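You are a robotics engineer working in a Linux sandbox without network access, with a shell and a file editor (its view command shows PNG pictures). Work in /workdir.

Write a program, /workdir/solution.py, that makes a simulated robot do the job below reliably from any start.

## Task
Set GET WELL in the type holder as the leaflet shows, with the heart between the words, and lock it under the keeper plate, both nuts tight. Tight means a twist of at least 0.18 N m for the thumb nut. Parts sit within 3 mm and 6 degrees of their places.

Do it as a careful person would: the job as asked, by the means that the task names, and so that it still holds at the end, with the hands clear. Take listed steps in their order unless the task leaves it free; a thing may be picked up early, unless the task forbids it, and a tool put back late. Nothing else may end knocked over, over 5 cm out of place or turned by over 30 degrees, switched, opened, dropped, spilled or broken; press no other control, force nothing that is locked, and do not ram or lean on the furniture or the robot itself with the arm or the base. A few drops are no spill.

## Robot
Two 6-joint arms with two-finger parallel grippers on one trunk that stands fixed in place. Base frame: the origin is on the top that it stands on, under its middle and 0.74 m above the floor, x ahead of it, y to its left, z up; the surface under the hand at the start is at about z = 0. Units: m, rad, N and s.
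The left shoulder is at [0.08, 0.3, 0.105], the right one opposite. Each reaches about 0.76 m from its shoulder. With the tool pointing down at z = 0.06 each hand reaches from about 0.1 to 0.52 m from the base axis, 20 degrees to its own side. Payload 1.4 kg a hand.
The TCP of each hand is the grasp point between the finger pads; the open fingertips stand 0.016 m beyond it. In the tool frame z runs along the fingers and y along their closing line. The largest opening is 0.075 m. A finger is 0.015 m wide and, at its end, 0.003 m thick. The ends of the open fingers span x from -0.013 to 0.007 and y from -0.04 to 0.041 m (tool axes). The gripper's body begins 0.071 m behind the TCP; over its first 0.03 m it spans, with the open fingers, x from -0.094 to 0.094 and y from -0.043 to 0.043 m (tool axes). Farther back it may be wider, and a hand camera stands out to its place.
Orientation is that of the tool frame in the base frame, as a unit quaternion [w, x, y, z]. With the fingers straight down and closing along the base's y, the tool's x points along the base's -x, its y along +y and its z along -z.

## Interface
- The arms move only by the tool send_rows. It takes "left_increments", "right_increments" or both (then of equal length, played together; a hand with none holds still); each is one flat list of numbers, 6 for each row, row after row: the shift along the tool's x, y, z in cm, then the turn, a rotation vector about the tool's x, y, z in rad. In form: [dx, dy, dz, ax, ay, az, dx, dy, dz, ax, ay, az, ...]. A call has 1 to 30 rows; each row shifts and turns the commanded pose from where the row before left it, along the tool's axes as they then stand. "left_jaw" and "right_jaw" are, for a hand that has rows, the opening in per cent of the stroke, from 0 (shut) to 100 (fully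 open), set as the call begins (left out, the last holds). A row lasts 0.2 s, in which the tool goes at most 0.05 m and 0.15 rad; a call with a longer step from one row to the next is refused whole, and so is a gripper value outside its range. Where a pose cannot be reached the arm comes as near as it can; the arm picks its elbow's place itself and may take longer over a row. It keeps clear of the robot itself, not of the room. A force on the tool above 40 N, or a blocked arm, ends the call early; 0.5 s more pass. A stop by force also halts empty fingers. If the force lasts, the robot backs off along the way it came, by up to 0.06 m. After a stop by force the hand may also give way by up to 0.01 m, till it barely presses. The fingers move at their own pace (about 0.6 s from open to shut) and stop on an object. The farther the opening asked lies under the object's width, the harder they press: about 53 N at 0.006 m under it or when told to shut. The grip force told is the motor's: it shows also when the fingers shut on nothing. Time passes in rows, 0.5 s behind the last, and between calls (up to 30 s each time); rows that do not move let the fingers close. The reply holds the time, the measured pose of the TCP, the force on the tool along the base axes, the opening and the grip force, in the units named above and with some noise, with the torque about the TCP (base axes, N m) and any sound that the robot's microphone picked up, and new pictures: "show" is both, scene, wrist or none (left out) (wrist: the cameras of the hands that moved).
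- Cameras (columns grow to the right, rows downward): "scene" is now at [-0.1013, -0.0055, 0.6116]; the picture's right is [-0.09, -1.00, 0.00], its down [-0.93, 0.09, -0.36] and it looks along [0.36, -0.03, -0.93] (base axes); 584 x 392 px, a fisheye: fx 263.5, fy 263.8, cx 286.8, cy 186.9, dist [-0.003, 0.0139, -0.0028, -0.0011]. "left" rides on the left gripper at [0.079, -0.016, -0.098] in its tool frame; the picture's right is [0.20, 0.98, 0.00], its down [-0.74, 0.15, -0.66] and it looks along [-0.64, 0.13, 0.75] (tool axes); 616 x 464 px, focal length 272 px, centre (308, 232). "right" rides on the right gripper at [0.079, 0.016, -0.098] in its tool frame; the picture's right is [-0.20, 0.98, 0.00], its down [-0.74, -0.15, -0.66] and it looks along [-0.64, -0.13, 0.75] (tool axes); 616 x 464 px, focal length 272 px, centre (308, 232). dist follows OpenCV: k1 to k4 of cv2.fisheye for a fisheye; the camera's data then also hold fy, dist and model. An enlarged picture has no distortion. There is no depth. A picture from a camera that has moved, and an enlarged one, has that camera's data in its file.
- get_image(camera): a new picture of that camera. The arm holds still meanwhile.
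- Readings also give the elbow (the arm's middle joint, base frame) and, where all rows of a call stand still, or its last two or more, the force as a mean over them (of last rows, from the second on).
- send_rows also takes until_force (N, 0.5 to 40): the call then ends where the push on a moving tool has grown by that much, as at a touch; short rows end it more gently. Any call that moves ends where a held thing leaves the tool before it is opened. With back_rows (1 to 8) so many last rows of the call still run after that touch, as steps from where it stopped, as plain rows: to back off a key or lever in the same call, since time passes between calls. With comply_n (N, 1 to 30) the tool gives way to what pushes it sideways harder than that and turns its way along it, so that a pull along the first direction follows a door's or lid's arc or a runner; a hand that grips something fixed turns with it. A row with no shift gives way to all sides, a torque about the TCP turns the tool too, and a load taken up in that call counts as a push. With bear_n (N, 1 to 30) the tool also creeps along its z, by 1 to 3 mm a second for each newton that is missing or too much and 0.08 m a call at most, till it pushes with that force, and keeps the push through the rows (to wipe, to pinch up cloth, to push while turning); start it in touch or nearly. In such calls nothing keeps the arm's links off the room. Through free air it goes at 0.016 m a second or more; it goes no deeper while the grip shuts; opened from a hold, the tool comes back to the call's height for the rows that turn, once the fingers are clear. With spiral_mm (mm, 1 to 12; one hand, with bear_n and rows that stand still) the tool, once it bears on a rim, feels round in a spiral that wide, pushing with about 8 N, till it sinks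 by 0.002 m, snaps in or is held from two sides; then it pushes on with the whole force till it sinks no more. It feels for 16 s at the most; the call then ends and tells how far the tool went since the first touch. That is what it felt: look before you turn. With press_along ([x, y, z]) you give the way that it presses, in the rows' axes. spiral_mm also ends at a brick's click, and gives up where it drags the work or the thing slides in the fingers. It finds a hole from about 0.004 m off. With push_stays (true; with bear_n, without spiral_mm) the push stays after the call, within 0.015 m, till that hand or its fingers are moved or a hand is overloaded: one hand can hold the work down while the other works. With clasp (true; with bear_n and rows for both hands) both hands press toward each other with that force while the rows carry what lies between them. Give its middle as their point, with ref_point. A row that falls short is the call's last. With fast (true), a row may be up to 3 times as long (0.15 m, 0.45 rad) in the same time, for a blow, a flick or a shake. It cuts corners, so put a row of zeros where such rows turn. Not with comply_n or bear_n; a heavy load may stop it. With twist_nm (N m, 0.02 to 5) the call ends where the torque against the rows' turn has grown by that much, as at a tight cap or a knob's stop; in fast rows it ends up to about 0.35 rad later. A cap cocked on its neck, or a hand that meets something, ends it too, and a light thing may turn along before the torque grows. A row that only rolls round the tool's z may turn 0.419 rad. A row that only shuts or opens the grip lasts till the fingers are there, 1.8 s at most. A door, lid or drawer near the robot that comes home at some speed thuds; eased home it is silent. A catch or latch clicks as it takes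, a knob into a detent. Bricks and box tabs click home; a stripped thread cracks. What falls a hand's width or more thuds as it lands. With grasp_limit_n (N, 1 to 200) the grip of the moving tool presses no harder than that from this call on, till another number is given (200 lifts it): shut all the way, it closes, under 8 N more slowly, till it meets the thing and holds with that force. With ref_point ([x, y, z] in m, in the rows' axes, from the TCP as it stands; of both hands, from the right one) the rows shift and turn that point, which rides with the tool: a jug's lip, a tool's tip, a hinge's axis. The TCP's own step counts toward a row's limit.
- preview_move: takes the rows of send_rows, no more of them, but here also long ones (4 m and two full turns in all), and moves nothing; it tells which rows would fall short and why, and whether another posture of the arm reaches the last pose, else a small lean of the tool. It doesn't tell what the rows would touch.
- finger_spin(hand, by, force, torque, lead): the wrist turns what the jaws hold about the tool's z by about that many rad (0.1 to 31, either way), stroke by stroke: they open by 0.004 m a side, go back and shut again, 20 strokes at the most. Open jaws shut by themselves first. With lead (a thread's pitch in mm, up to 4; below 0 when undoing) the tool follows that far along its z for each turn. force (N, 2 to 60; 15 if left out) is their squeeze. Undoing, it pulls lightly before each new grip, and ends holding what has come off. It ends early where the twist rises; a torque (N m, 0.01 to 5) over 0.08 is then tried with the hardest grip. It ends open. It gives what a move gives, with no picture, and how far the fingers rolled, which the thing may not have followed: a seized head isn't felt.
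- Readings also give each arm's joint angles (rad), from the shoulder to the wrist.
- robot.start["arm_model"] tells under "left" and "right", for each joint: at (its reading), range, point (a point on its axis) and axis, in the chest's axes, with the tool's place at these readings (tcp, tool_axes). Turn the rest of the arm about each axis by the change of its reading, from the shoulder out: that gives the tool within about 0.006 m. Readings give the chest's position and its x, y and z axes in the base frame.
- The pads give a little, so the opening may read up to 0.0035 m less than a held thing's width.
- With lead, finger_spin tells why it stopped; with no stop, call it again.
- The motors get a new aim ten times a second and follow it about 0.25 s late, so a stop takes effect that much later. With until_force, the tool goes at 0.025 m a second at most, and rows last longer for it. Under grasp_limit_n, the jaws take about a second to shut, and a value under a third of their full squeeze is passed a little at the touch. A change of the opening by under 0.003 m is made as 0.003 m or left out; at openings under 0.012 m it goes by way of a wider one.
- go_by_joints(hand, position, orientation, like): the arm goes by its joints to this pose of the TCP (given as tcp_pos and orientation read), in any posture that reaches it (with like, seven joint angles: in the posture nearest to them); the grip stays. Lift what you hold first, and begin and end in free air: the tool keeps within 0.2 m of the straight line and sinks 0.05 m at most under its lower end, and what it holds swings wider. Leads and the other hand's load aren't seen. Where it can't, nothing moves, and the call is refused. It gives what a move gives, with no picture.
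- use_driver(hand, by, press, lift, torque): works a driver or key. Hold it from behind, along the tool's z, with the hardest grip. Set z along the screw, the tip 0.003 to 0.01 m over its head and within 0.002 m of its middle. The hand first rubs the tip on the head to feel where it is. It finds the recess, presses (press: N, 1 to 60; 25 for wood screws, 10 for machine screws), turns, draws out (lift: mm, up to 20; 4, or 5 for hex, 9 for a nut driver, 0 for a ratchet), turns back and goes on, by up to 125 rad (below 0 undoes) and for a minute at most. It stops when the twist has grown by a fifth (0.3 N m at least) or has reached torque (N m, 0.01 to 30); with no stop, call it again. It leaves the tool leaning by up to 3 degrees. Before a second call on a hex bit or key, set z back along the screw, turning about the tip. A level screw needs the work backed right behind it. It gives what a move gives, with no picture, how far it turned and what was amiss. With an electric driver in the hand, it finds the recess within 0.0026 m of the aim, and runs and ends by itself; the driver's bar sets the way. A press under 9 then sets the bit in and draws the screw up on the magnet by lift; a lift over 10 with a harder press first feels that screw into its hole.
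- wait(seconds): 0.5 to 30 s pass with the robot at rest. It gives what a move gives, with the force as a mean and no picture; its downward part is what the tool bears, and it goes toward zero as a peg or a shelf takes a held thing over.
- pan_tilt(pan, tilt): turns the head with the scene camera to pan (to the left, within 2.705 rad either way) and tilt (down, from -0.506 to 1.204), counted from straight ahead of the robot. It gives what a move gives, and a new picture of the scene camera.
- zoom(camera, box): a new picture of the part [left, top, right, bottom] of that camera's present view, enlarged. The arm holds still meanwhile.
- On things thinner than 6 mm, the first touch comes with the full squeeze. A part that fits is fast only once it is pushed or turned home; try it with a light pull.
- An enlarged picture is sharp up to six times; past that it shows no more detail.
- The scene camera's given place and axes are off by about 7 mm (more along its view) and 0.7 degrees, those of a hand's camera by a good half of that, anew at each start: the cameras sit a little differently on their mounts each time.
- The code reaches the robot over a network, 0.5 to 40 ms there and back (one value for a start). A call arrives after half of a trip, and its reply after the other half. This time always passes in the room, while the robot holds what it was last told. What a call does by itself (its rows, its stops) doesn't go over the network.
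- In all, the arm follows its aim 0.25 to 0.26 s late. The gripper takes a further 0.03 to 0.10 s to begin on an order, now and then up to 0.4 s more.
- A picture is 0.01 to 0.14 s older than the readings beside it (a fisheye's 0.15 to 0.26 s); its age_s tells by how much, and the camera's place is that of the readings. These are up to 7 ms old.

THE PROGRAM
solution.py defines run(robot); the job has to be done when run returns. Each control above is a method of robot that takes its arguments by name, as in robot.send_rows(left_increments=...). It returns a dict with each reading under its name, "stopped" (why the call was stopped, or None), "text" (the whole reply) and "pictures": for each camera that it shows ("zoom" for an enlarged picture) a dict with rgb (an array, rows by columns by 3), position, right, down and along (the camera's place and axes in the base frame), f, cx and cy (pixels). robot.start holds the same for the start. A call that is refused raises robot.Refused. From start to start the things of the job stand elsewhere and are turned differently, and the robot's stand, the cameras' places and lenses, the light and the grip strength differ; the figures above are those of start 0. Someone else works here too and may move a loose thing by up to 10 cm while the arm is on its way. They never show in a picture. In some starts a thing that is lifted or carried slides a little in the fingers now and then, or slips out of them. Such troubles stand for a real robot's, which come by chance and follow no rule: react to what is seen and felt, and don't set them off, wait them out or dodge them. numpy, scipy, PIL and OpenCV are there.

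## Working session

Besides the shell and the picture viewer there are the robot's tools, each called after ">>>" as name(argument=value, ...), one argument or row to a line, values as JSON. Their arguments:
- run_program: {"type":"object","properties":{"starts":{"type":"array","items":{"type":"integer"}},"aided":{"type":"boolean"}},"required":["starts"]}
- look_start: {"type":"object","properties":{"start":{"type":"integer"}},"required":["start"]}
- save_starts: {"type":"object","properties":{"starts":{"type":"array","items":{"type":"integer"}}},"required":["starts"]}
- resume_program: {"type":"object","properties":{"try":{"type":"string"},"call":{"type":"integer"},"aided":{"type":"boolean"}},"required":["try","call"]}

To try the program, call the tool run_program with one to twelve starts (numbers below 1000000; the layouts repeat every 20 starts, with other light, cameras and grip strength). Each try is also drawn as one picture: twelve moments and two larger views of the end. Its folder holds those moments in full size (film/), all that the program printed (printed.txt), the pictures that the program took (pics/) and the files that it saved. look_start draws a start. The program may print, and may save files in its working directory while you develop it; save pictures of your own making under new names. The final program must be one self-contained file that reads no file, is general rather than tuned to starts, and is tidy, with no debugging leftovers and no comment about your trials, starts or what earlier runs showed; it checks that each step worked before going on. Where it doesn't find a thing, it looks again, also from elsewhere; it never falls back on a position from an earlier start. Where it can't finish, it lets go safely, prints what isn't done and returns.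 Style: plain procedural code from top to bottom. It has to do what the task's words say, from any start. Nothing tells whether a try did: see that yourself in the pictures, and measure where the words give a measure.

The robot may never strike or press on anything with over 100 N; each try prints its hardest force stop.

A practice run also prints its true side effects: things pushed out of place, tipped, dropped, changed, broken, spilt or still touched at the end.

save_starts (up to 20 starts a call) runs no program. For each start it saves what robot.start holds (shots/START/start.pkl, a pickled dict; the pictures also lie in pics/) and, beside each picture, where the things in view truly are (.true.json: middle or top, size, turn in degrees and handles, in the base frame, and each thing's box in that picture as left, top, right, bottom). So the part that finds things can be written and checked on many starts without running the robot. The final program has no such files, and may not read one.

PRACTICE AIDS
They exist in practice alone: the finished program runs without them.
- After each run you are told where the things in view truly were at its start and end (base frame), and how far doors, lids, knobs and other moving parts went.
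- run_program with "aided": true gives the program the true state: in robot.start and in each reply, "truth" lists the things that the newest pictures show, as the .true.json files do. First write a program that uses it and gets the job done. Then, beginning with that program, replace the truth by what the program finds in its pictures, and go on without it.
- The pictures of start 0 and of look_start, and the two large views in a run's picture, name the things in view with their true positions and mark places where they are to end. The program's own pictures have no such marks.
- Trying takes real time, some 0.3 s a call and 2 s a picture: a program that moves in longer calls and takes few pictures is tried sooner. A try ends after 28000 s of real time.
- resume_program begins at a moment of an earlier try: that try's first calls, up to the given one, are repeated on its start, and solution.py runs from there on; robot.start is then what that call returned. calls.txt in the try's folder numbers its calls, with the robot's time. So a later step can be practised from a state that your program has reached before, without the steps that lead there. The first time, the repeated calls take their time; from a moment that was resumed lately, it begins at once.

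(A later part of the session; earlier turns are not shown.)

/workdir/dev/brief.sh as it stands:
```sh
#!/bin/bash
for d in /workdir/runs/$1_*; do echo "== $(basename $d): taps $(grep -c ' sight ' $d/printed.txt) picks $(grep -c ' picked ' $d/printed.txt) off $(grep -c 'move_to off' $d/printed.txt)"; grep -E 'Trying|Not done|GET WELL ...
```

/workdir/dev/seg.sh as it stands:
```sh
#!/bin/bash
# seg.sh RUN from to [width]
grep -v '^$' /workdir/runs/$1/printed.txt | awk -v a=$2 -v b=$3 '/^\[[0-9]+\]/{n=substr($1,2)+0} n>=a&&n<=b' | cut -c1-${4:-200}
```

>>> run_program(
  starts=[43,49,51,52,53,54,55,56,57,58,59],
)

```text
start 43: the program ran to its end; ended at 1415 s after 971 calls; force stops 0; side effects: none; picture: runs/022_start43/film.png
truly, at the start (base frame, m): type holder middle [0.305, -0.13, 0.026], turned -90.0 degrees; letter g block middle [0.457, 0.071, 0.019], turned -130.0 degrees; letter e block middle [0.162, -0.464, 0.013], turned -8.0 degrees; letter t block middle [0.423, 0.211, 0.019], turned -117.0 degrees; letter w block middle [0.473, -0.32, 0.019], turned -117.0 degrees; letter e block middle [0.363, 0.093, 0.019], turned -1.0 degrees; letter l block middle [0.471, -0.393, 0.019], turned 176.0 degrees; letter l block middle [0.242, 0.057, 0.019], turned -67.0 degrees; keeper plate middle [0.425, -0.13, 0.018], turned -90.0 degrees; thumb nut middle [0.395, 0.14, 0.015], turned -90.0 degrees; thumb nut middle [0.395, -0.4, 0.015], turned -90.0 degrees; letter c block middle [0.32, -0.33, 0.019], turned -83.0 degrees; gingham middle [0.298, 0.414, 0.024], its own corners [[0.328, 0.511, 0.003], [0.226, 0.451, 0.001], [0.268, 0.474, 0.027], [0.417, 0.331, 0.001]], 22% lying open; plate rest middle [0.425, -0.13, 0.011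], turned -90.0 degrees; project board middle [0.475, -0.13, 0.003], turned -90.0 degrees; letter f block middle [0.32, 0.07, 0.019], turned -90.0 degrees
truly, at the end (base frame, m): type holder middle [0.305, -0.13, 0.026], turned -90.0 degrees; letter g block middle [0.305, -0.061, 0.029], turned -90.0 degrees; letter e block middle [0.305, -0.159, 0.029], turned -90.0 degrees; letter t block middle [0.306, -0.1, 0.029], turned -90.0 degrees; heart block middle [0.305, -0.12, 0.029], turned -90.0 degrees; letter w block middle [0.305, -0.139, 0.029], turned -90.0 degrees; letter e block middle [0.305, -0.081, 0.029], turned -90.0 degrees; letter l block middle [0.305, -0.199, 0.029], turned -91.0 degrees; letter l block middle [0.305, -0.179, 0.029], turned -90.0 degrees; keeper plate middle [0.305, -0.13, 0.031], turned -90.0 degrees; thumb nut middle [0.306, -0.026, 0.043], turned -52.0 degrees; thumb nut middle [0.305, -0.234, 0.043], turned 113.0 degrees; gingham middle [0.298, 0.414, 0.024], its own corners [[0.328, 0.511, 0.003], [0.226, 0.451, 0.001], [0.268, 0.474, 0.027], [0.417, 0.331, 0.001]], 22% lying open; letter c block middle [0.32, -0.33, 0.019], turned -83.0 degrees

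start 49: the program ran to its end; ended at 2158 s after 1501 calls; force stops 0; side effects: none; picture: runs/022_start49/film.png
truly, at the start (base frame, m): type holder middle [0.299, -0.056, 0.026], turned 93.0 degrees; letter g block middle [0.481, 0.188, 0.019], turned 9.0 degrees; letter e block middle [0.248, -0.341, 0.019], turned -53.0 degrees; letter t block middle [0.24, 0.308, 0.019], turned -27.0 degrees; heart block middle [0.192, -0.298, 0.019], turned -71.0 degrees; letter w block middle [0.498, -0.102, 0.019], turned 81.0 degrees; letter e block middle [0.195, 0.241, 0.019], turned -35.0 degrees; letter l block middle [0.284, -0.395, 0.019], turned 168.0 degrees; letter l block middle [0.395, 0.288, 0.019], turned -37.0 degrees; keeper plate middle [0.408, -0.037, 0.018], turned -90.0 degrees; thumb nut middle [0.379, 0.233, 0.015], turned -90.0 degrees; thumb nut middle [0.39, -0.316, 0.015], turned -114.0 degrees; letter c block middle [0.303, -0.237, 0.019], turned -83.0 degrees; letter f block middle [0.304, 0.163, 0.019], turned -90.0 degrees; gingham middle [0.298, 0.514, 0.024], its own corners [[0.328, 0.611, 0.003], [0.226, 0.551, 0.001], [0.268, 0.574, 0.027], [0.417, 0.431, 0.001]], 22% lying open; plate rest middle [0.408, -0.037, 0.011], turned -90.0 degrees
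truly, at the end (base frame, m): type holder middle [0.299, -0.056, 0.026], turned 93.0 degrees; letter g block middle [0.303, -0.124, 0.029], turned 93.0 degrees; letter e block middle [0.302, -0.104, 0.029], turned 93.0 degrees; letter t block middle [0.301, -0.085, 0.029], turned 93.0 degrees; heart block middle [0.3, -0.065, 0.029], turned 92.0 degrees; letter w block middle [0.299, -0.046, 0.029], turned 93.0 degrees; letter e block middle [0.298, -0.026, 0.029], turned 93.0 degrees; letter l block middle [0.295, 0.013, 0.029], turned 93.0 degrees; letter l block middle [0.296, -0.007, 0.029], turned 93.0 degrees; keeper plate middle [0.3, -0.055, 0.031], turned -87.0 degrees; thumb nut middle [0.294, 0.048, 0.043], turned -76.0 degrees; thumb nut middle [0.305, -0.159, 0.043], turned -78.0 degrees; gingham middle [0.298, 0.514, 0.024], its own corners [[0.328, 0.611, 0.003], [0.226, 0.551, 0.001], [0.268, 0.574, 0.027], [0.417, 0.431, 0.001]], 22% lying open; letter c block middle [0.303, -0.237, 0.019], turned -83.0 degrees; letter f block middle [0.304, 0.163, 0.019], turned -90.0 degrees

start 51: the program ran to its end; ended at 1149 s after 790 calls; force stops 0; side effects: none; picture: runs/022_start51/film.png
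truly, at the start (base frame, m): type holder middle [0.305, -0.23, 0.026], turned -90.0 degrees; letter g block middle [0.288, 0.096, 0.019], turned -166.0 degrees; letter e block middle [0.356, -0.568, 0.019], turned -162.0 degrees; letter t block middle [0.324, -0.066, 0.019], turned -141.0 degrees; heart block middle [0.11, -0.42, 0.013], turned 145.0 degrees; letter w block middle [0.462, -0.412, 0.019], turned 41.0 degrees; letter e block middle [0.365, 0.002, 0.019], turned -76.0 degrees; letter l block middle [0.173, -0.458, 0.013], turned 49.0 degrees; letter l block middle [0.107, -0.041, 0.013], turned 117.0 degrees; keeper plate middle [0.425, -0.23, 0.018], turned -90.0 degrees; thumb nut middle [0.395, 0.04, 0.015], turned -90.0 degrees; thumb nut middle [0.395, -0.5, 0.015], turned -90.0 degrees; plate rest middle [0.425, -0.23, 0.011], turned -90.0 degrees; gingham middle [0.298, 0.314, 0.024], its own corners [[0.328, 0.411, 0.003], [0.226, 0.351, 0.001], [0.268, 0.374, 0.027], [0.417, 0.231, 0.001]], 22% lying open; project board middle [0.475, -0.23, 0.003], turned -90.0 degrees; letter c block middle [0.32, -0.43, 0.019], turned -83.0 degrees
truly, at the end (base frame, m): type holder middle [0.305, -0.23, 0.026], turned -90.0 degrees; letter g block middle [0.305, -0.161, 0.029], turned -90.0 degrees; letter e block middle [0.305, -0.259, 0.029], turned -90.0 degrees; letter t block middle [0.305, -0.2, 0.029], turned -91.0 degrees; heart block middle [0.305, -0.22, 0.029], turned -90.0 degrees; letter w block middle [0.305, -0.239, 0.029], turned -90.0 degrees; letter e block middle [0.305, -0.18, 0.029], turned -90.0 degrees; letter l block middle [0.305, -0.279, 0.029], turned -90.0 degrees; letter l block middle [0.305, -0.298, 0.029], turned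 -90.0 degrees; keeper plate middle [0.305, -0.23, 0.031], turned -90.0 degrees; thumb nut middle [0.305, -0.126, 0.043], turned -53.0 degrees; thumb nut middle [0.305, -0.334, 0.043], turned -92.0 degrees; letter c block middle [0.32, -0.43, 0.019], turned -83.0 degrees; gingham middle [0.298, 0.314, 0.024], its own corners [[0.328, 0.411, 0.003], [0.226, 0.351, 0.001], [0.268, 0.374, 0.027], [0.417, 0.231, 0.001]], 22% lying open; plate rest middle [0.425, -0.23, 0.011], turned -90.0 degrees

start 52: the program ran to its end; ended at 1091 s after 709 calls; force stops 0; side effects: none; picture: runs/022_start52/film.png
truly, at the start (base frame, m): type holder middle [0.255, -0.28, 0.026], turned -90.0 degrees; letter g block middle [0.307, 0.088, 0.019], turned -165.0 degrees; letter e block middle [0.032, -0.471, 0.013], turned -178.0 degrees; letter t block middle [0.188, 0.004, 0.019], turned -31.0 degrees; heart block middle [0.241, -0.581, 0.019], turned 86.0 degrees; letter w block middle [0.428, -0.491, 0.019], turned -10.0 degrees; letter e block middle [0.401, 0.06, 0.019], turned 135.0 degrees; letter l block middle [0.292, -0.579, 0.019], turned -23.0 degrees; letter l block middle [0.127, -0.069, 0.015], turned 88.0 degrees; keeper plate middle [0.375, -0.28, 0.018], turned -90.0 degrees; thumb nut middle [0.333, -0.018, 0.015], turned 163.0 degrees; plate rest middle [0.375, -0.28, 0.011], turned -90.0 degrees; project board middle [0.425, -0.28, 0.003], turned -90.0 degrees; gingham middle [0.248, 0.264, 0.024], its own corners [[0.278, 0.361, 0.003], [0.176, 0.301, 0.001], [0.218, 0.324, 0.027], [0.367, 0.181, 0.001]], 22% lying open; leaflet middle [0.606, -0.28, 0.139], turned -90.0 degrees; letter f block middle [0.27, -0.08, 0.019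], turned -90.0 degrees
truly, at the end (base frame, m): type holder middle [0.255, -0.28, 0.026], turned -90.0 degrees; letter g block middle [0.255, -0.211, 0.029], turned -90.0 degrees; letter e block middle [0.255, -0.309, 0.029], turned -90.0 degrees; letter t block middle [0.255, -0.251, 0.029], turned -90.0 degrees; heart block middle [0.255, -0.27, 0.029], turned -90.0 degrees; letter w block middle [0.255, -0.289, 0.029], turned -90.0 degrees; letter e block middle [0.255, -0.23, 0.029], turned -90.0 degrees; letter l block middle [0.255, -0.329, 0.029], turned -90.0 degrees; letter l block middle [0.255, -0.348, 0.029], turned -90.0 degrees; keeper plate middle [0.255, -0.28, 0.031], turned -90.0 degrees; thumb nut middle [0.255, -0.176, 0.043], turned 114.0 degrees; thumb nut middle [0.255, -0.384, 0.043], turned -106.0 degrees; letter c block middle [0.27, -0.48, 0.019], turned -83.0 degrees; gingham middle [0.248, 0.264, 0.024], its own corners [[0.278, 0.361, 0.003], [0.176, 0.301, 0.001], [0.218, 0.324, 0.027], [0.367, 0.181, 0.001]], 22% lying open; plate rest middle [0.375, -0.28, 0.011], turned -90.0 degrees; project board middle [0.425, -0.28, 0.003], turned -90.0 degrees

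start 53: the program ran to its end; ended at 1092 s after 856 calls; force stops 0; side effects: none; picture: runs/022_start53/film.png
truly, at the start (base frame, m): type holder middle [0.305, -0.08, 0.026], turned -90.0 degrees; letter g block middle [0.199, 0.191, 0.019], turned 29.0 degrees; letter t block middle [0.212, 0.144, 0.019], turned -96.0 degrees; heart block middle [0.228, -0.353, 0.019], turned 128.0 degrees; letter w block middle [0.466, -0.234, 0.019], turned -89.0 degrees; letter e block middle [0.399, 0.249, 0.019], turned -18.0 degrees; letter l block middle [0.165, -0.279, 0.013], turned -122.0 degrees; letter l block middle [0.315, 0.248, 0.019], turned 160.0 degrees; keeper plate middle [0.425, -0.08, 0.018], turned -90.0 degrees; thumb nut middle [0.395, 0.19, 0.015], turned -90.0 degrees; thumb nut middle [0.395, -0.35, 0.015], turned -90.0 degrees; letter c block middle [0.32, -0.28, 0.019], turned -83.0 degrees; letter f block middle [0.32, 0.12, 0.019], turned -90.0 degrees; gingham middle [0.298, 0.464, 0.024], its own corners [[0.328, 0.561, 0.003], [0.226, 0.501, 0.001], [0.268, 0.524, 0.027], [0.417, 0.381, 0.001]], 22% lying open; plate rest middle [0.425, -0.08, 0.011], turned -90.0 degrees; project board middle [0.475, -0.08, 0.003], turned -90.0 degrees
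truly, at the end (base frame, m): type holder middle [0.305, -0.08, 0.026], turned -90.0 degrees; letter g block middle [0.305, -0.012, 0.029], turned -90.0 degrees; letter e block middle [0.305, -0.109, 0.029], turned -90.0 degrees; letter t block middle [0.305, -0.051, 0.029], turned -90.0 degrees; heart block middle [0.305, -0.07, 0.029], turned -90.0 degrees; letter w block middle [0.305, -0.09, 0.029], turned -90.0 degrees; letter e block middle [0.305, -0.031, 0.029], turned -90.0 degrees; letter l block middle [0.305, -0.129, 0.029], turned -90.0 degrees; letter l block middle [0.305, -0.148, 0.029], turned -90.0 degrees; keeper plate middle [0.359, -0.093, 0.017], turned -90.0 degrees; thumb nut middle [0.395, 0.19, 0.015], turned -90.0 degrees; thumb nut middle [0.395, -0.35, 0.015], turned -90.0 degrees; gingham middle [0.298, 0.464, 0.024], its own corners [[0.328, 0.561, 0.003], [0.226, 0.501, 0.001], [0.268, 0.524, 0.027], [0.417, 0.381, 0.001]], 22% lying open; letter c block middle [0.32, -0.28, 0.019], turned -83.0 degrees; letter f block middle [0.32, 0.12, 0.019], turned -90.0 degrees

start 54: the program ran to its end; ended at 1270 s after 858 calls; force stops 0; side effects: none; picture: runs/022_start54/film.png
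truly, at the start (base frame, m): type holder middle [0.284, -0.14, 0.026], turned -90.0 degrees; letter g block middle [0.269, 0.167, 0.019], turned -84.0 degrees; letter e block middle [0.425, -0.475, 0.019], turned -83.0 degrees; letter t block middle [0.224, 0.226, 0.019], turned 174.0 degrees; heart block middle [0.185, -0.486, 0.019], turned -116.0 degrees; letter w block middle [0.426, -0.285, 0.019], turned 176.0 degrees; letter e block middle [0.389, 0.085, 0.019], turned 171.0 degrees; letter l block middle [0.345, -0.479, 0.019], turned 114.0 degrees; letter l block middle [0.236, 0.083, 0.019], turned 170.0 degrees; keeper plate middle [0.404, -0.139, 0.018], turned -90.0 degrees; thumb nut middle [0.372, 0.131, 0.015], turned -90.0 degrees; thumb nut middle [0.367, -0.391, 0.015], turned -100.0 degrees; letter c block middle [0.3, -0.34, 0.019], turned -83.0 degrees; gingham middle [0.298, 0.414, 0.024], its own corners [[0.328, 0.511, 0.003], [0.226, 0.451, 0.001], [0.268, 0.474, 0.027], [0.417, 0.331, 0.001]], 22% lying open; plate rest middle [0.404, -0.139, 0.011], turned -90.0 degrees; project board middle [0.454, -0.139, 0.003], turned -90.0 degrees
truly, at the end (base frame, m): type holder middle [0.283, -0.14, 0.026], turned -90.0 degrees; letter g block middle [0.283, -0.071, 0.029], turned -90.0 degrees; letter e block middle [0.284, -0.169, 0.029], turned -90.0 degrees; letter t block middle [0.283, -0.11, 0.029], turned -91.0 degrees; heart block middle [0.283, -0.13, 0.029], turned -90.0 degrees; letter w block middle [0.284, -0.149, 0.029], turned -90.0 degrees; letter e block middle [0.284, -0.091, 0.029], turned -90.0 degrees; letter l block middle [0.283, -0.208, 0.029], turned -90.0 degrees; letter l block middle [0.284, -0.188, 0.029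], turned -90.0 degrees; keeper plate middle [0.283, -0.14, 0.031], turned -90.0 degrees; thumb nut middle [0.283, -0.036, 0.043], turned 38.0 degrees; thumb nut middle [0.284, -0.244, 0.043], turned -79.0 degrees; gingham middle [0.298, 0.414, 0.024], its own corners [[0.328, 0.511, 0.003], [0.226, 0.451, 0.001], [0.268, 0.474, 0.027], [0.417, 0.331, 0.001]], 22% lying open; letter c block middle [0.3, -0.34, 0.019], turned -83.0 degrees

start 55: the program ran to its end; ended at 1289 s after 845 calls; force stops 0; side effects: none; picture: runs/022_start55/film.png
truly, at the start (base frame, m): type holder middle [0.287, -0.131, 0.026], turned -90.0 degrees; letter g block middle [0.186, 0.07, 0.019], turned 78.0 degrees; letter t block middle [0.188, 0.212, 0.019], turned -27.0 degrees; heart block middle [0.365, -0.468, 0.019], turned 139.0 degrees; letter w block middle [0.5, -0.228, 0.019], turned 57.0 degrees; letter e block middle [0.191, 0.163, 0.019], turned -159.0 degrees; letter l block middle [0.413, -0.461, 0.019], turned -34.0 degrees; letter l block middle [0.438, 0.079, 0.019], turned -95.0 degrees; keeper plate middle [0.407, -0.132, 0.018], turned -90.0 degrees; thumb nut middle [0.379, 0.138, 0.015], turned -90.0 degrees; thumb nut middle [0.394, -0.409, 0.015], turned -69.0 degrees; letter c block middle [0.3, -0.331, 0.019], turned -83.0 degrees; gingham middle [0.298, 0.414, 0.024], its own corners [[0.328, 0.511, 0.003], [0.226, 0.451, 0.001], [0.268, 0.474, 0.027], [0.417, 0.331, 0.001]], 22% lying open; plate rest middle [0.407, -0.132, 0.011], turned -90.0 degrees; project board middle [0.457, -0.132, 0.003], turned -90.0 degrees; letter f block middle [0.303, 0.069, 0.019], turned -90.0 degrees
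truly, at the end (base frame, m): type holder middle [0.287, -0.13, 0.026], turned -90.0 degrees; letter g block middle [0.287, -0.062, 0.029], turned -90.0 degrees; letter e block middle [0.286, -0.16, 0.029], turned -91.0 degrees; letter t block middle [0.287, -0.101, 0.029], turned -90.0 degrees; heart block middle [0.286, -0.12, 0.029], turned -91.0 degrees; letter w block middle [0.287, -0.14, 0.029], turned -90.0 degrees; letter e block middle [0.287, -0.081, 0.029], turned -90.0 degrees; letter l block middle [0.286, -0.199, 0.029], turned -91.0 degrees; letter l block middle [0.286, -0.179, 0.029], turned -90.0 degrees; keeper plate middle [0.287, -0.131, 0.031], turned -90.0 degrees; thumb nut middle [0.287, -0.026, 0.043], turned -144.0 degrees; thumb nut middle [0.286, -0.234, 0.043], turned -43.0 degrees; gingham middle [0.298, 0.414, 0.024], its own corners [[0.328, 0.511, 0.003], [0.226, 0.451, 0.001], [0.268, 0.474, 0.027], [0.417, 0.331, 0.001]], 22% lying open; letter c block middle [0.3, -0.331, 0.019], turned -83.0 degrees

start 56: the program ran to its end; ended at 1328 s after 904 calls; force stops 0; side effects: none; picture: runs/022_start56/film.png
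truly, at the start (base frame, m): type holder middle [0.288, -0.15, 0.026], turned 76.0 degrees; letter g block middle [0.471, 0.102, 0.019], turned -175.0 degrees; letter t block middle [0.178, 0.176, 0.016], turned -55.0 degrees; heart block middle [0.423, -0.475, 0.019], turned -175.0 degrees; letter w block middle [0.364, -0.308, 0.019], turned 80.0 degrees; letter e block middle [0.348, 0.237, 0.019], turned -101.0 degrees; letter l block middle [0.351, -0.486, 0.019], turned 129.0 degrees; letter l block middle [0.152, 0.052, 0.013], turned -91.0 degrees; keeper plate middle [0.425, -0.13, 0.018], turned -90.0 degrees; thumb nut middle [0.382, 0.131, 0.015], turned -122.0 degrees; thumb nut middle [0.395, -0.4, 0.015], turned -90.0 degrees; letter c block middle [0.32, -0.33, 0.019], turned -83.0 degrees; gingham middle [0.298, 0.414, 0.024], its own corners [[0.328, 0.511, 0.003], [0.226, 0.451, 0.001], [0.268, 0.474, 0.027], [0.417, 0.331, 0.001]], 22% lying open; plate rest middle [0.425, -0.13, 0.011], turned -90.0 degrees; project board middle [0.475, -0.13, 0.003], turned -90.0 degrees; letter f block middle [0.32, 0.07, 0.019], turned -90.0 degrees
truly, at the end (base frame, m): type holder middle [0.287, -0.15, 0.026], turned 76.0 degrees; letter g block middle [0.271, -0.216, 0.029], turned 76.0 degrees; letter e block middle [0.275, -0.197, 0.029], turned 76.0 degrees; letter t block middle [0.28, -0.178, 0.029], turned 76.0 degrees; heart block middle [0.285, -0.159, 0.029], turned 76.0 degrees; letter w block middle [0.29, -0.14, 0.029], turned 76.0 degrees; letter e block middle [0.294, -0.121, 0.029], turned 76.0 degrees; letter l block middle [0.305, -0.083, 0.029], turned 76.0 degrees; letter l block middle [0.3, -0.102, 0.029], turned 76.0 degrees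; keeper plate middle [0.287, -0.15, 0.031], turned -104.0 degrees; thumb nut middle [0.313, -0.049, 0.043], turned 139.0 degrees; thumb nut middle [0.262, -0.25, 0.043], turned -67.0 degrees; gingham middle [0.298, 0.414, 0.024], its own corners [[0.328, 0.511, 0.003], [0.226, 0.451, 0.001], [0.268, 0.474, 0.027], [0.417, 0.331, 0.001]], 22% lying open; letter c block middle [0.32, -0.33, 0.019], turned -83.0 degrees

start 57: the program ran to its end; ended at 496 s after 396 calls; force stops 0; side effects: none; picture: runs/022_start57/film.png
truly, at the start (base frame, m): type holder middle [0.305, -0.13, 0.026], turned -90.0 degrees; letter g block middle [0.248, 0.057, 0.019], turned 63.0 degrees; letter t block middle [0.124, 0.147, 0.013], turned -57.0 degrees; letter w block middle [0.451, -0.345, 0.019], turned -148.0 degrees; letter e block middle [0.45, 0.09, 0.019], turned -61.0 degrees; letter l block middle [0.278, -0.382, 0.019], turned -15.0 degrees; letter l block middle [0.125, 0.084, 0.013], turned 105.0 degrees; keeper plate middle [0.425, -0.13, 0.018], turned -90.0 degrees; thumb nut middle [0.377, 0.135, 0.015], turned 167.0 degrees; thumb nut middle [0.395, -0.4, 0.015], turned -90.0 degrees; letter c block middle [0.32, -0.33, 0.019], turned -83.0 degrees; gingham middle [0.298, 0.414, 0.024], its own corners [[0.328, 0.511, 0.003], [0.226, 0.451, 0.001], [0.268, 0.474, 0.027], [0.417, 0.331, 0.001]], 22% lying open; plate rest middle [0.425, -0.13, 0.011], turned -90.0 degrees; project board middle [0.475, -0.13, 0.003], turned -90.0 degrees; letter f block middle [0.32, 0.07, 0.019], turned -90.0 degrees; leaflet middle [0.656, -0.13, 0.139], turned -90.0 degrees
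truly, at the end (base frame, m): type holder middle [0.305, -0.13, 0.026], turned -90.0 degrees; letter g block middle [0.305, -0.061, 0.029], turned -90.0 degrees; letter e block middle [0.141, -0.321, 0.013], turned 174.0 degrees; letter t block middle [0.305, -0.1, 0.029], turned -90.0 degrees; heart block middle [0.305, -0.12, 0.029], turned -90.0 degrees; letter w block middle [0.305, -0.14, 0.029], turned -90.0 degrees; letter e block middle [0.305, -0.081, 0.029], turned -90.0 degrees; letter l block middle [0.278, -0.382, 0.019], turned -15.0 degrees; letter l block middle [0.125, 0.084, 0.013], turned 105.0 degrees; keeper plate middle [0.425, -0.13, 0.018], turned -90.0 degrees; thumb nut middle [0.377, 0.135, 0.015], turned 167.0 degrees; thumb nut middle [0.395, -0.4, 0.015], turned -90.0 degrees; gingham middle [0.298, 0.414, 0.024], its own corners [[0.328, 0.511, 0.003], [0.226, 0.451, 0.001], [0.268, 0.474, 0.027], [0.417, 0.331, 0.001]], 22% lying open; letter c block middle [0.32, -0.33, 0.019], turned -83.0 degrees

start 58: the program ran to its end; ended at 1705 s after 1169 calls; force stops 0; side effects: none; picture: runs/022_start58/film.png
truly, at the start (base frame, m): type holder middle [0.303, -0.046, 0.026], turned -90.0 degrees; letter g block middle [0.294, 0.247, 0.019], turned 145.0 degrees; letter t block middle [0.247, 0.198, 0.019], turned 164.0 degrees; heart block middle [0.183, -0.256, 0.017], turned 51.0 degrees; letter w block middle [0.466, -0.263, 0.019], turned 52.0 degrees; letter e block middle [0.231, 0.246, 0.019], turned 131.0 degrees; letter l block middle [0.408, -0.364, 0.019], turned 143.0 degrees; letter l block middle [0.434, 0.197, 0.019], turned -30.0 degrees; keeper plate middle [0.423, -0.045, 0.018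], turned -90.0 degrees; thumb nut middle [0.392, 0.225, 0.015], turned -90.0 degrees; thumb nut middle [0.394, -0.315, 0.015], turned -90.0 degrees; letter c block middle [0.319, -0.246, 0.019], turned -83.0 degrees; letter f block middle [0.317, 0.154, 0.019], turned -90.0 degrees; gingham middle [0.298, 0.514, 0.024], its own corners [[0.328, 0.611, 0.003], [0.226, 0.551, 0.001], [0.268, 0.574, 0.027], [0.417, 0.431, 0.001]], 22% lying open; plate rest middle [0.423, -0.045, 0.011], turned -90.0 degrees; project board middle [0.473, -0.045, 0.003], turned -90.0 degrees
truly, at the end (base frame, m): type holder middle [0.303, -0.046, 0.026], turned -90.0 degrees; letter g block middle [0.303, 0.022, 0.029], turned -90.0 degrees; letter e block middle [0.303, -0.075, 0.029], turned -90.0 degrees; letter t block middle [0.303, -0.017, 0.029], turned -90.0 degrees; heart block middle [0.303, -0.036, 0.029], turned -90.0 degrees; letter w block middle [0.303, -0.056, 0.029], turned -90.0 degrees; letter e block middle [0.303, 0.003, 0.029], turned -90.0 degrees; letter l block middle [0.304, -0.095, 0.029], turned -90.0 degrees; letter l block middle [0.303, -0.115, 0.029], turned -90.0 degrees; keeper plate middle [0.303, -0.047, 0.031], turned -90.0 degrees; thumb nut middle [0.303, 0.058, 0.043], turned -69.0 degrees; thumb nut middle [0.303, -0.15, 0.043], turned -82.0 degrees; gingham middle [0.298, 0.514, 0.024], its own corners [[0.328, 0.611, 0.003], [0.226, 0.551, 0.001], [0.268, 0.574, 0.027], [0.417, 0.431, 0.001]], 22% lying open; letter c block middle [0.319, -0.246, 0.019], turned -83.0 degrees; letter f block middle [0.317, 0.154, 0.019], turned -90.0 degrees

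start 59: the program ran to its end; ended at 1390 s after 947 calls; force stops 0; side effects: none; picture: runs/022_start59/film.png
truly, at the start (base frame, m): type holder middle [0.305, -0.13, 0.026], turned -90.0 degrees; letter g block middle [0.293, 0.176, 0.019], turned -169.0 degrees; letter e block middle [0.422, -0.471, 0.019], turned -93.0 degrees; letter t block middle [0.495, 0.093, 0.019], turned 111.0 degrees; letter w block middle [0.456, -0.319, 0.019], turned 7.0 degrees; letter e block middle [0.451, 0.219, 0.019], turned 26.0 degrees; letter l block middle [0.298, -0.411, 0.019], turned 27.0 degrees; letter l block middle [0.386, 0.207, 0.019], turned -174.0 degrees; keeper plate middle [0.425, -0.13, 0.018], turned -90.0 degrees; thumb nut middle [0.395, 0.14, 0.015], turned -90.0 degrees; thumb nut middle [0.395, -0.4, 0.015], turned -90.0 degrees; letter c block middle [0.32, -0.33, 0.019], turned -83.0 degrees; gingham middle [0.298, 0.414, 0.024], its own corners [[0.328, 0.511, 0.003], [0.226, 0.451, 0.001], [0.268, 0.474, 0.027], [0.417, 0.331, 0.001]], 22% lying open; plate rest middle [0.425, -0.13, 0.011], turned -90.0 degrees; project board middle [0.475, -0.13, 0.003], turned -90.0 degrees; letter f block middle [0.32, 0.07, 0.019], turned -90.0 degrees
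truly, at the end (base frame, m): type holder middle [0.305, -0.13, 0.026], turned -90.0 degrees; letter g block middle [0.306, -0.061, 0.029], turned -90.0 degrees; letter e block middle [0.305, -0.159, 0.029], turned -90.0 degrees; letter t block middle [0.306, -0.1, 0.029], turned -91.0 degrees; heart block middle [0.305, -0.12, 0.029], turned -90.0 degrees; letter w block middle [0.305, -0.14, 0.029], turned -91.0 degrees; letter e block middle [0.306, -0.081, 0.029], turned -90.0 degrees; letter l block middle [0.305, -0.179, 0.029], turned -91.0 degrees; letter l block middle [0.305, -0.198, 0.029], turned -90.0 degrees; keeper plate middle [0.305, -0.13, 0.031], turned -90.0 degrees; thumb nut middle [0.306, -0.026, 0.043], turned 41.0 degrees; thumb nut middle [0.305, -0.234, 0.043], turned -97.0 degrees; gingham middle [0.298, 0.414, 0.024], its own corners [[0.328, 0.511, 0.003], [0.226, 0.451, 0.001], [0.268, 0.474, 0.027], [0.417, 0.331, 0.001]], 22% lying open; letter c block middle [0.32, -0.33, 0.019], turned -83.0 degrees
```

```bash
cd /workdir; cp -r src dev/src_022; dev/brief.sh 022 150 24 | sed 's/stopped in row [0-9]* (right hand): //; s/; the commanded.*//'
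```

```text
== 022_start43: taps 54 picks 17 off 2
      1 Trying the heart in pocket 4 again, as the block is no longer under the hand.
      1 [370]  found False block:heart (268.3 -482.5 6.5 yaw -100.6 tilt 0.1) s 0.92 m 2.34 0.97
      1 [376]  found False block:heart (268.3 -482.5 6.5 yaw -100.6 tilt 0.1) s 0.92 m 2.34 0.97
      1 [380]  found False block:heart (268.3 -482.5 6.5 yaw -100.6 tilt 0.1) s 0.92 m 2.34 0.97
      1 [385]  found False block:heart (268.3 -482.5 6.5 yaw -100.6 tilt 0.1) s 0.92 m 2.34 0.97
      1 Trying the L in pocket 8 again, as the block does not find its place.
      1 GET WELL is set, with the heart between the words, and both nuts are tight.
      1 calls 972 cpu 71
[807] True 6 h 0.1 0.39, 0.4;[952] True 6 h -0.3 0.4, 0.41;[966]   tight True 2 h -0.4 [0.37, 0.44];
== 022_start49: taps 41 picks 32 off 5
      1 Trying the T in pocket 3 again, as the left arm stopped: stopped in row 20 (left hand): the held thing left the tool
      1 Trying the L in pocket 7 again, as the left arm stopped: stopped in row 18 (left hand): the held thing left the tool
      1 Trying the L in pocket 8 again, as the right arm stopped: the held thing left the tool
      1 Trying the L in pocket 8 again, as the right arm stopped: the held thing left the tool
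      1 GET WELL is set, with the heart between the words, and both nuts are tight.
      1 calls 1502 cpu 168
[1316] True 10 h -0.0 0.38, 0.41;[1479] True 7 h -0.1 0.41, 0.36;[1496]   tight True 2 h 0.4 [0.31, 0.46];
== 022_start51: taps 37 picks 15 off 1
      1 Trying the heart in pocket 4 again, as the right arm stopped: the held thing left the tool
      1 Trying the L in pocket 8 again, as the right arm stopped: the held thing left the tool
      1 GET WELL is set, with the heart between the words, and both nuts are tight.
      1 calls 791 cpu 78
[641] True 7 h -0.2 0.39, 0.47;[774] True 7 h -0.2 0.4, 0.45;[785]   tight True 2 h -0.4 [0.34, 0.43];
== 022_start52: taps 38 picks 12 off 0
      1 GET WELL is set, with the heart between the words, and both nuts are tight.
      1 calls 710 cpu 67
[556] True 5 h 0.1 0.36, 0.4;[689] True 6 h -0.4 0.37, 0.41;[704] True 7 h -0.4 0.36, 0.43;
== 022_start53: taps 30 picks 18 off 7
      1 [86]  found False block:G (263.0 83.0 5.1 yaw -120.0 tilt 0.3) s 0.86 m 2.00 0.93
      1 [95]  found False block:G (263.0 83.0 5.1 yaw -120.0 tilt 0.3) s 0.86 m 2.00 0.93
      1 [99]  found False block:G (263.0 83.0 5.1 yaw -120.0 tilt 0.3) s 0.86 m 2.00 0.93
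      1 [104]  found False block:G (263.0 83.0 5.1 yaw -120.0 tilt 0.3) s 0.86 m 2.00 0.93
      1 Trying the G in pocket 1 again, as the fingers have missed their hold.
      1 Trying the G in pocket 1 again, as the right arm stopped: the held thing left the tool
      1 Trying the T in pocket 3 again, as the right arm stopped: the held thing left the tool
      1 Trying the keeper plate again, as the right arm stopped: the held thing left the tool
      1 Not done: the keeper plate, the left nut, the right nut; the plate is not to be found within reach.
      1 calls 857 cpu 104

== 022_start54: taps 44 picks 14 off 4
      1 Trying the G in pocket 1 again, as the block does not go home.
      1 Trying the E in pocket 2 again, as the right arm stopped: the held thing left the tool
      1 Trying the L in pocket 7 again, as something is in the way of the right hand.
      1 GET WELL is set, with the heart between the words, and both nuts are tight.
      1 calls 859 cpu 70
[703] True 6 h -0.2 0.35, 0.41;[836] True 5 h -0.6 0.39, 0.44;[853] True 7 h -0.8 0.36, 0.46;
== 022_start55: taps 36 picks 15 off 1
      1 [109]  found False block:E (188.3 167.6 3.1 yaw -159.2 tilt 0.3) s 0.89 m 2.26 0.95
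      1 [120]  found False block:E (188.3 167.6 3.1 yaw -159.2 tilt 0.3) s 0.89 m 2.26 0.95
      1 [550]  sits False nut:None [-0.1 -0.  -0.3  0.2 -0.4 -0. ] ?0.76 ?0.66 n0.18
      1 Trying the left nut again, as the nut is not to be seen on its stud.
      1 GET WELL is set, with the heart between the words, and both nuts are tight.
      1 calls 846 cpu 68
[691] True 8 h -0.2 0.38, 0.42;[828] True 5 h -0.1 0.4, 0.41;[840]   tight True 2 h -0.1 [0.34, 0.41];
== 022_start56: taps 38 picks 19 off 1
      1 GET WELL is set, with the heart between the words, and both nuts are tight.
      1 calls 905 cpu 70
[705] True 4 h -0.9 0.38, 0.42;[887] True 6 h 0.1 0.37, 0.39;[899]   tight True 2 h 0.0 [0.41, 0.41];
== 022_start57: taps 15 picks 8 off 0
      1 Not done: the E in pocket 6, the L in pocket 7, the L in pocket 8, the G in pocket 1, the E in pocket 2, the T in pocket 3, the heart in pocket 4, the
      1 calls 397 cpu 50

== 022_start58: taps 62 picks 22 off 4
      1 Trying the G in pocket 1 again, as the block does not find its place.
      1 Trying the T in pocket 3 again, as the right arm stopped: the held thing left the tool
      1 Trying the T in pocket 3 again, as the right arm stopped: the held thing left the tool
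      1 GET WELL is set, with the heart between the words, and both nuts are tight.
      1 calls 1170 cpu 109
[986] True 4 h -0.3 0.35, 0.4;[1147] True 5 h -0.6 0.39, 0.4;[1164] True 3 h -0.4 0.4, 0.44;
== 022_start59: taps 41 picks 17 off 3
      1 [86]  found False block:G (263.0 67.0 5.0 yaw -150.0 tilt 0.2) s 0.89 m 2.00 0.93
      1 [245]  found False block:T (263.0 67.1 5.1 yaw -149.5 tilt 0.3) s 0.80 m 2.00 0.94
      1 [519]  found False block:L (263.0 67.0 5.0 yaw -150.1 tilt 0.3) s 0.89 m 2.00 0.95
      1 GET WELL is set, with the heart between the words, and both nuts are tight.
      1 calls 948 cpu 93
[779] True 5 h 0.1 0.37, 0.42;[928] True 6 h -0.6 0.37, 0.38;[942] True 4 h -0.3 0.34, 0.43;
```

```bash
cd /workdir/dev; ./seg.sh 022_start53 640 860 330 | head -60; echo; ./seg.sh 022_start57 255 400 300 | head -70
```

```text
[641] grip block:L (332.6 246.7 5.8 yaw 160.0 tilt 0.2) left w 18 relay lean 6 play 7.0 calls 3
[644]   about L 0.96/2.25 [323 248  18]!
[644]  found True block:L (323.1 247.6 6.1 yaw 160.1 tilt 0.3) s 0.86 m 2.25 0.96
[659]  picked 15 gap 17.0 held off [ 0.4  0.  -1. ] [0.2 0.5 0.1] True b0.83 b0.84 b0.89
[660]  spot (263.1 83.1 5.1 yaw -149.9 tilt 0.5)
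[667]  laid 8
[670] grip block:L (263.0 83.1 5.1 yaw -149.8 tilt 0.5) right w 18 set lean 12 play 7.0 calls 3
[674]   about L 0.92/2.30 [270  83  18]!T
[674]  found True block:L (269.8 83.0 6.2 yaw -150.3 tilt 0.1) s 0.90 m 2.30 0.92
[698]  picked 24 gap 17.0 held off [-2.  -0.1 -0.5] [-0.1 -0.4 -0.1] True b0.85 b0.89 b0.88
[701]   sight [ -2.9  -6.3 -33.9] max 7.1 held off [-1.8 -0.  -0.8] [-0.1 -0.5  0.1] (320.8 -80.2 23.1 yaw -90.4 tilt 0.2) ?0.63 ?0.80 b0.91 F [-0.7, 0.5, 0.2]
[706]   sight [ -2.8  -0.3 -32.6] max 2.9 held off [-1.9 -0.  -0.7] [ 0.1 -0.5  0.1] (320.7 -80.3 23.1 yaw -90.4 tilt 0.1) ?0.86 ?0.83 b0.91 F [0.2, 0.4, 0.2]
[709]   sight [ 0.6 -0.3 -5.8] max 0.8 held off [-1.9 -0.  -0.7] [ 0.1 -0.6  0. ] (320.6 -80.4 22.7 yaw -90.4 tilt 0.4) ?0.83 ?0.82 b0.92 F [0.3, 0.0, 0.3]
[712]   sight [ 0.2  0.4 -2.7] max 0.4 held off [-2.  -0.1 -0.6] [-0.2 -0.3 -0. ] (320.7 -80.4 22.7 yaw -90.4 tilt 0.6) ?0.83 ?0.82 b0.91 F [0.5, -1.2, 0.1]
[717]  sits True block:L [ 0.  -0.2  0.4  1.   0.2 -0.3] ?0.87 ?0.85 b0.85
[720]  sits True block:G [-0.1 -0.3 -0.3  0.4  0.1 -0.2] ?0.81 ?0.75 b0.90
[723]  sits True block:E [-0.   0.1 -0.   0.1  0.4  0.3] ?0.81 ?0.78 b0.91
[726]  sits True block:T [-0.1  0.   0.1  0.1  0.7 -0.1] ?0.83 ?0.75 b0.93
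[729]  sits True block:heart [-0.1  0.   0.1  0.2  0.9  0.1] ?0.83 ?0.76 b0.94
[732]  sits True block:W [-0.1 -0.3  0.3  0.7  0.7 -0.1] ?0.84 ?0.77 b0.87
[735]  sits True block:E [-0.3  0.1  0.   0.3  0.7  0.2] ?0.85 ?0.78 b0.93
[738]  sits True block:L [-0.1  0.1  0.   0.3  0.5  0.1] ?0.86 ?0.80 b0.92
[741]  sits True block:L [ 0.1 -0.2  0.3  0.9  0.4 -0.2] ?0.87 ?0.79 b0.88
[744]   about holder 0.00/0.00 [321 -81  23]! | plate 0.00/1.95 [441 -81  18]!
[744]  found True plate:None (440.6 -81.0 14.9 yaw 89.6 tilt 0.0) s 0.95 m 1.95 0.00
[744]  studied plate:None 3
[745] grip plate:None (440.6 -81.0 14.9 yaw -90.4 tilt 0.0) right w 40 set lean 15 play 7.0 calls 1
[747]   about holder 0.00/0.00 [320 -80  22]!
[747]  found True plate:None (440.7 -81.0 15.1 yaw -90.4 tilt 0.3) s 0.95 m 1.95 0.00
[761]  picked 14 gap 39.1 held off [-1.2 -0.1  0.2] [ 0.  -0.  -0.5] True p0.94 p0.93 p0.93
Trying the keeper plate again, as the right arm stopped: stopped in row 7 (right hand): the held thing left the tool; the commanded pose is now the measured one.
[764] freed (321.9 -80.4 85.0 yaw -90.0 tilt 0.9)
[777] survey holder 0.00/0.00 [320 -80  22]! | C 0.93/2.28 [ 334 -281   18]! | nut 0.00/1.62 [ 409 -351   17]! | F 0.92/2.29 [336 119  18]! | nut 0.00/1.87 [413 189  16]! | plate 0.00/0.00 [371 -92  18]
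[777] shift [ 9.23 -2.09  0.  ]
[781]   about holder 0.00/0.00 [321 -80  23]! | plate 0.00/1.59 [374 -97   9]!
[781]  found True plate:None (373.9 -97.0 5.9 yaw 89.8 tilt 3.8) s 0.59 m 1.59 0.00
[781]  studied plate:None 4
[781] grip plate:None (373.9 -97.0 5.9 yaw 89.8 tilt 3.8) NONE calls 0
[784]   about plate/t6 0.00/1.59 [377 -85   7]!
[784]  found True plate:None (376.5 -84.6 4.1 yaw 90.9 tilt 6.5) s 0.59 m 1.59 0.00
[784]  studied plate:None 3
[784] grip plate:None (376.5 -84.6 4.1 yaw 90.9 tilt 6.5) NONE calls 0
[787]   about plate/t7 0.00/1.62 [376 -98   8]!
[787]  found True plate:None (375.2 -97.5 4.8 yaw 89.8 tilt 7.5) s 0.62 m 1.62 0.00
[787]  studied plate:None 3
[787] grip plate:None (375.2 -97.5 4.8 yaw 89.8 tilt 7.5) NONE calls 0
[790]   about plate/t6 0.00/1.55 [376 -99   7]!
[790]  found True plate:None (375.4 -98.6 4.3 yaw 91.0 tilt 6.9) s 0.55 m 1.55 0.00
[790]  studied plate:None 3
[790] grip plate:None (375.4 -98.6 4.3 yaw 91.0 tilt 6.9) NONE calls 0
[793]   about plate/t7 0.00/1.62 [377 -96   6]!
[793]  found True plate:None (376.2 -96.2 3.2 yaw 90.2 tilt 7.8) s 0.62 m 1.62 0.00
[793]  studied plate:None 3
[793] grip plate:None (376.2 -96.2 3.2 yaw 90.2 tilt 7.8) NONE calls 0
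[796]   about plate/t7 0.00/1.62 [377 -81   6]!
[796]  found True plate:None (376.6 -81.1 2.8 yaw 90.3 tilt 7.1) s 0.62 m 1.62 0.00
[796]  studied plate:None 3
[796] grip plate:None (376.6 -81.1 2.8 yaw 90.3 tilt 7.1) NONE calls 0
[799]   about holder 0.00/0.00 [321 -80  22]! | plate/t6 0.00/1.62 [377 -98   4]!
[799]  found True plate:None (377.0 -98.3 1.5 yaw 89.8 tilt 6.2) s 0.62 m 1.62 0.00

[259]  sits True block:heart [ 0.  -0.2 -0.2 -0.1 -0.2 -0.3] ?0.85 ?0.87 b0.90
[260] grip block:W (448.5 -341.7 3.6 yaw -152.8 tilt 0.1) right w 18 set lean 0 play 7.0 calls 1
[264]   about nut 0.00/1.80 [ 396 -395   18]! | W 0.93/2.28 [ 451 -340   18]!
[264]  found True block:W (451.3 -340.0 6.1 yaw -147.1 tilt 0.1) s 0.88 m 2.28 0.93
[275]  picked 11 gap 17.1 held off [ 0.   0.1 -1. ] [ 0.5 -0.1 -0. ] True b0.86 b0.89 b0.90
[278]   sight [ -0.4  -1.7 -31.5] max 1.8 held off [ 0.   0.1 -1. ] [ 0.4 -0.2  0. ] (303.7 -126.4 23.3 yaw -89.4 tilt 0.1) ?0.69 ?0.91 b0.93 F [0.5, -0.2, 0.3]
[281]   sight [-0.2  0.6 -7.6] max 0.6 held off [ 0.1  0.1 -1.1] [ 0.4 -0.2 -0. ] (303.6 -126.4 23.2 yaw -89.4 tilt 0.1) ?0.81 ?0.88 b0.91 F [-0.2, 0.3, 0.9]
[284]   sight [-0.5  0.3 -1.3] max 0.6 held off [-0.   0.  -0.9] [ 0.3 -0.2 -0. ] (303.6 -126.4 23.1 yaw -89.4 tilt 0.2) ?0.82 ?0.87 b0.92 F [-0.6, -0.3, 0.0]
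[289]  sits True block:W [ 0.3  0.   0.1 -0.1 -0.1  0.2] ?0.85 ?0.87 b0.85
[299] grip block:E (139.2 -316.0 -0.2 yaw 173.7 tilt 0.1) NONE calls 10
[299]  studied block:E 0
[304]   about L 0.97/2.26 [ 279 -378   18]! | C 0.94/2.29 [ 320 -326   18]!
[304]  found True block:L (278.9 -378.3 6.2 yaw -14.9 tilt 0.1) s 0.85 m 2.26 0.97
[304]  studied block:L 5
[316] survey holder 0.00/0.00 [ 304 -126   23]! | plate 0.00/0.00 [ 418 -126   18] | L 0.97/2.26 [ 279 -378   18]! | L 0.96/2.31 [122  85  12]! | nut 0.00/1.80 [ 396 -395   18]! | C 0.94/2.29 [ 320 -326   18]! | F 0.83/2.15 [316  73  18]! | nut 0.00/1.77 [378 137  15] | nut/t91 0.00/1.31 [349 316  1
[316] shift [2.07 7.73 0.  ]
[324] grip block:E (139.3 -316.1 -0.3 yaw 173.9 tilt 0.2) NONE calls 8
[324]  studied block:E 0
[331]   about E 0.95/2.14 [ 141 -319   12]!
[336] grip block:E (141.2 -318.7 0.1 yaw 174.9 tilt 0.2) NONE calls 5
[336]  studied block:E 0
[355]   about E 0.95/2.20 [ 142 -318   12]!
[362] grip block:E (141.9 -318.0 -0.1 yaw 175.0 tilt 0.4) NONE calls 7
[362]  studied block:E 0
[371]   about holder 0.00/0.00 [ 303 -126   23]!
[375]   about holder 0.00/0.00 [ 304 -126   23]! | nut 0.00/1.62 [375 141  16]!
[387]   about L 0.96/2.27 [143  85  12]! | F 0.95/2.36 [337  71  18]! | nut 0.00/1.81 [395 134  17]!
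Not done: the E in pocket 6, the L in pocket 7, the L in pocket 8, the G in pocket 1, the E in pocket 2, the T in pocket 3, the heart in pocket 4, the W in pocket 5, the keeper plate, the left nut, the right nut; the block is not to be found within reach.
[395] freed None
calls 397 cpu 50
```

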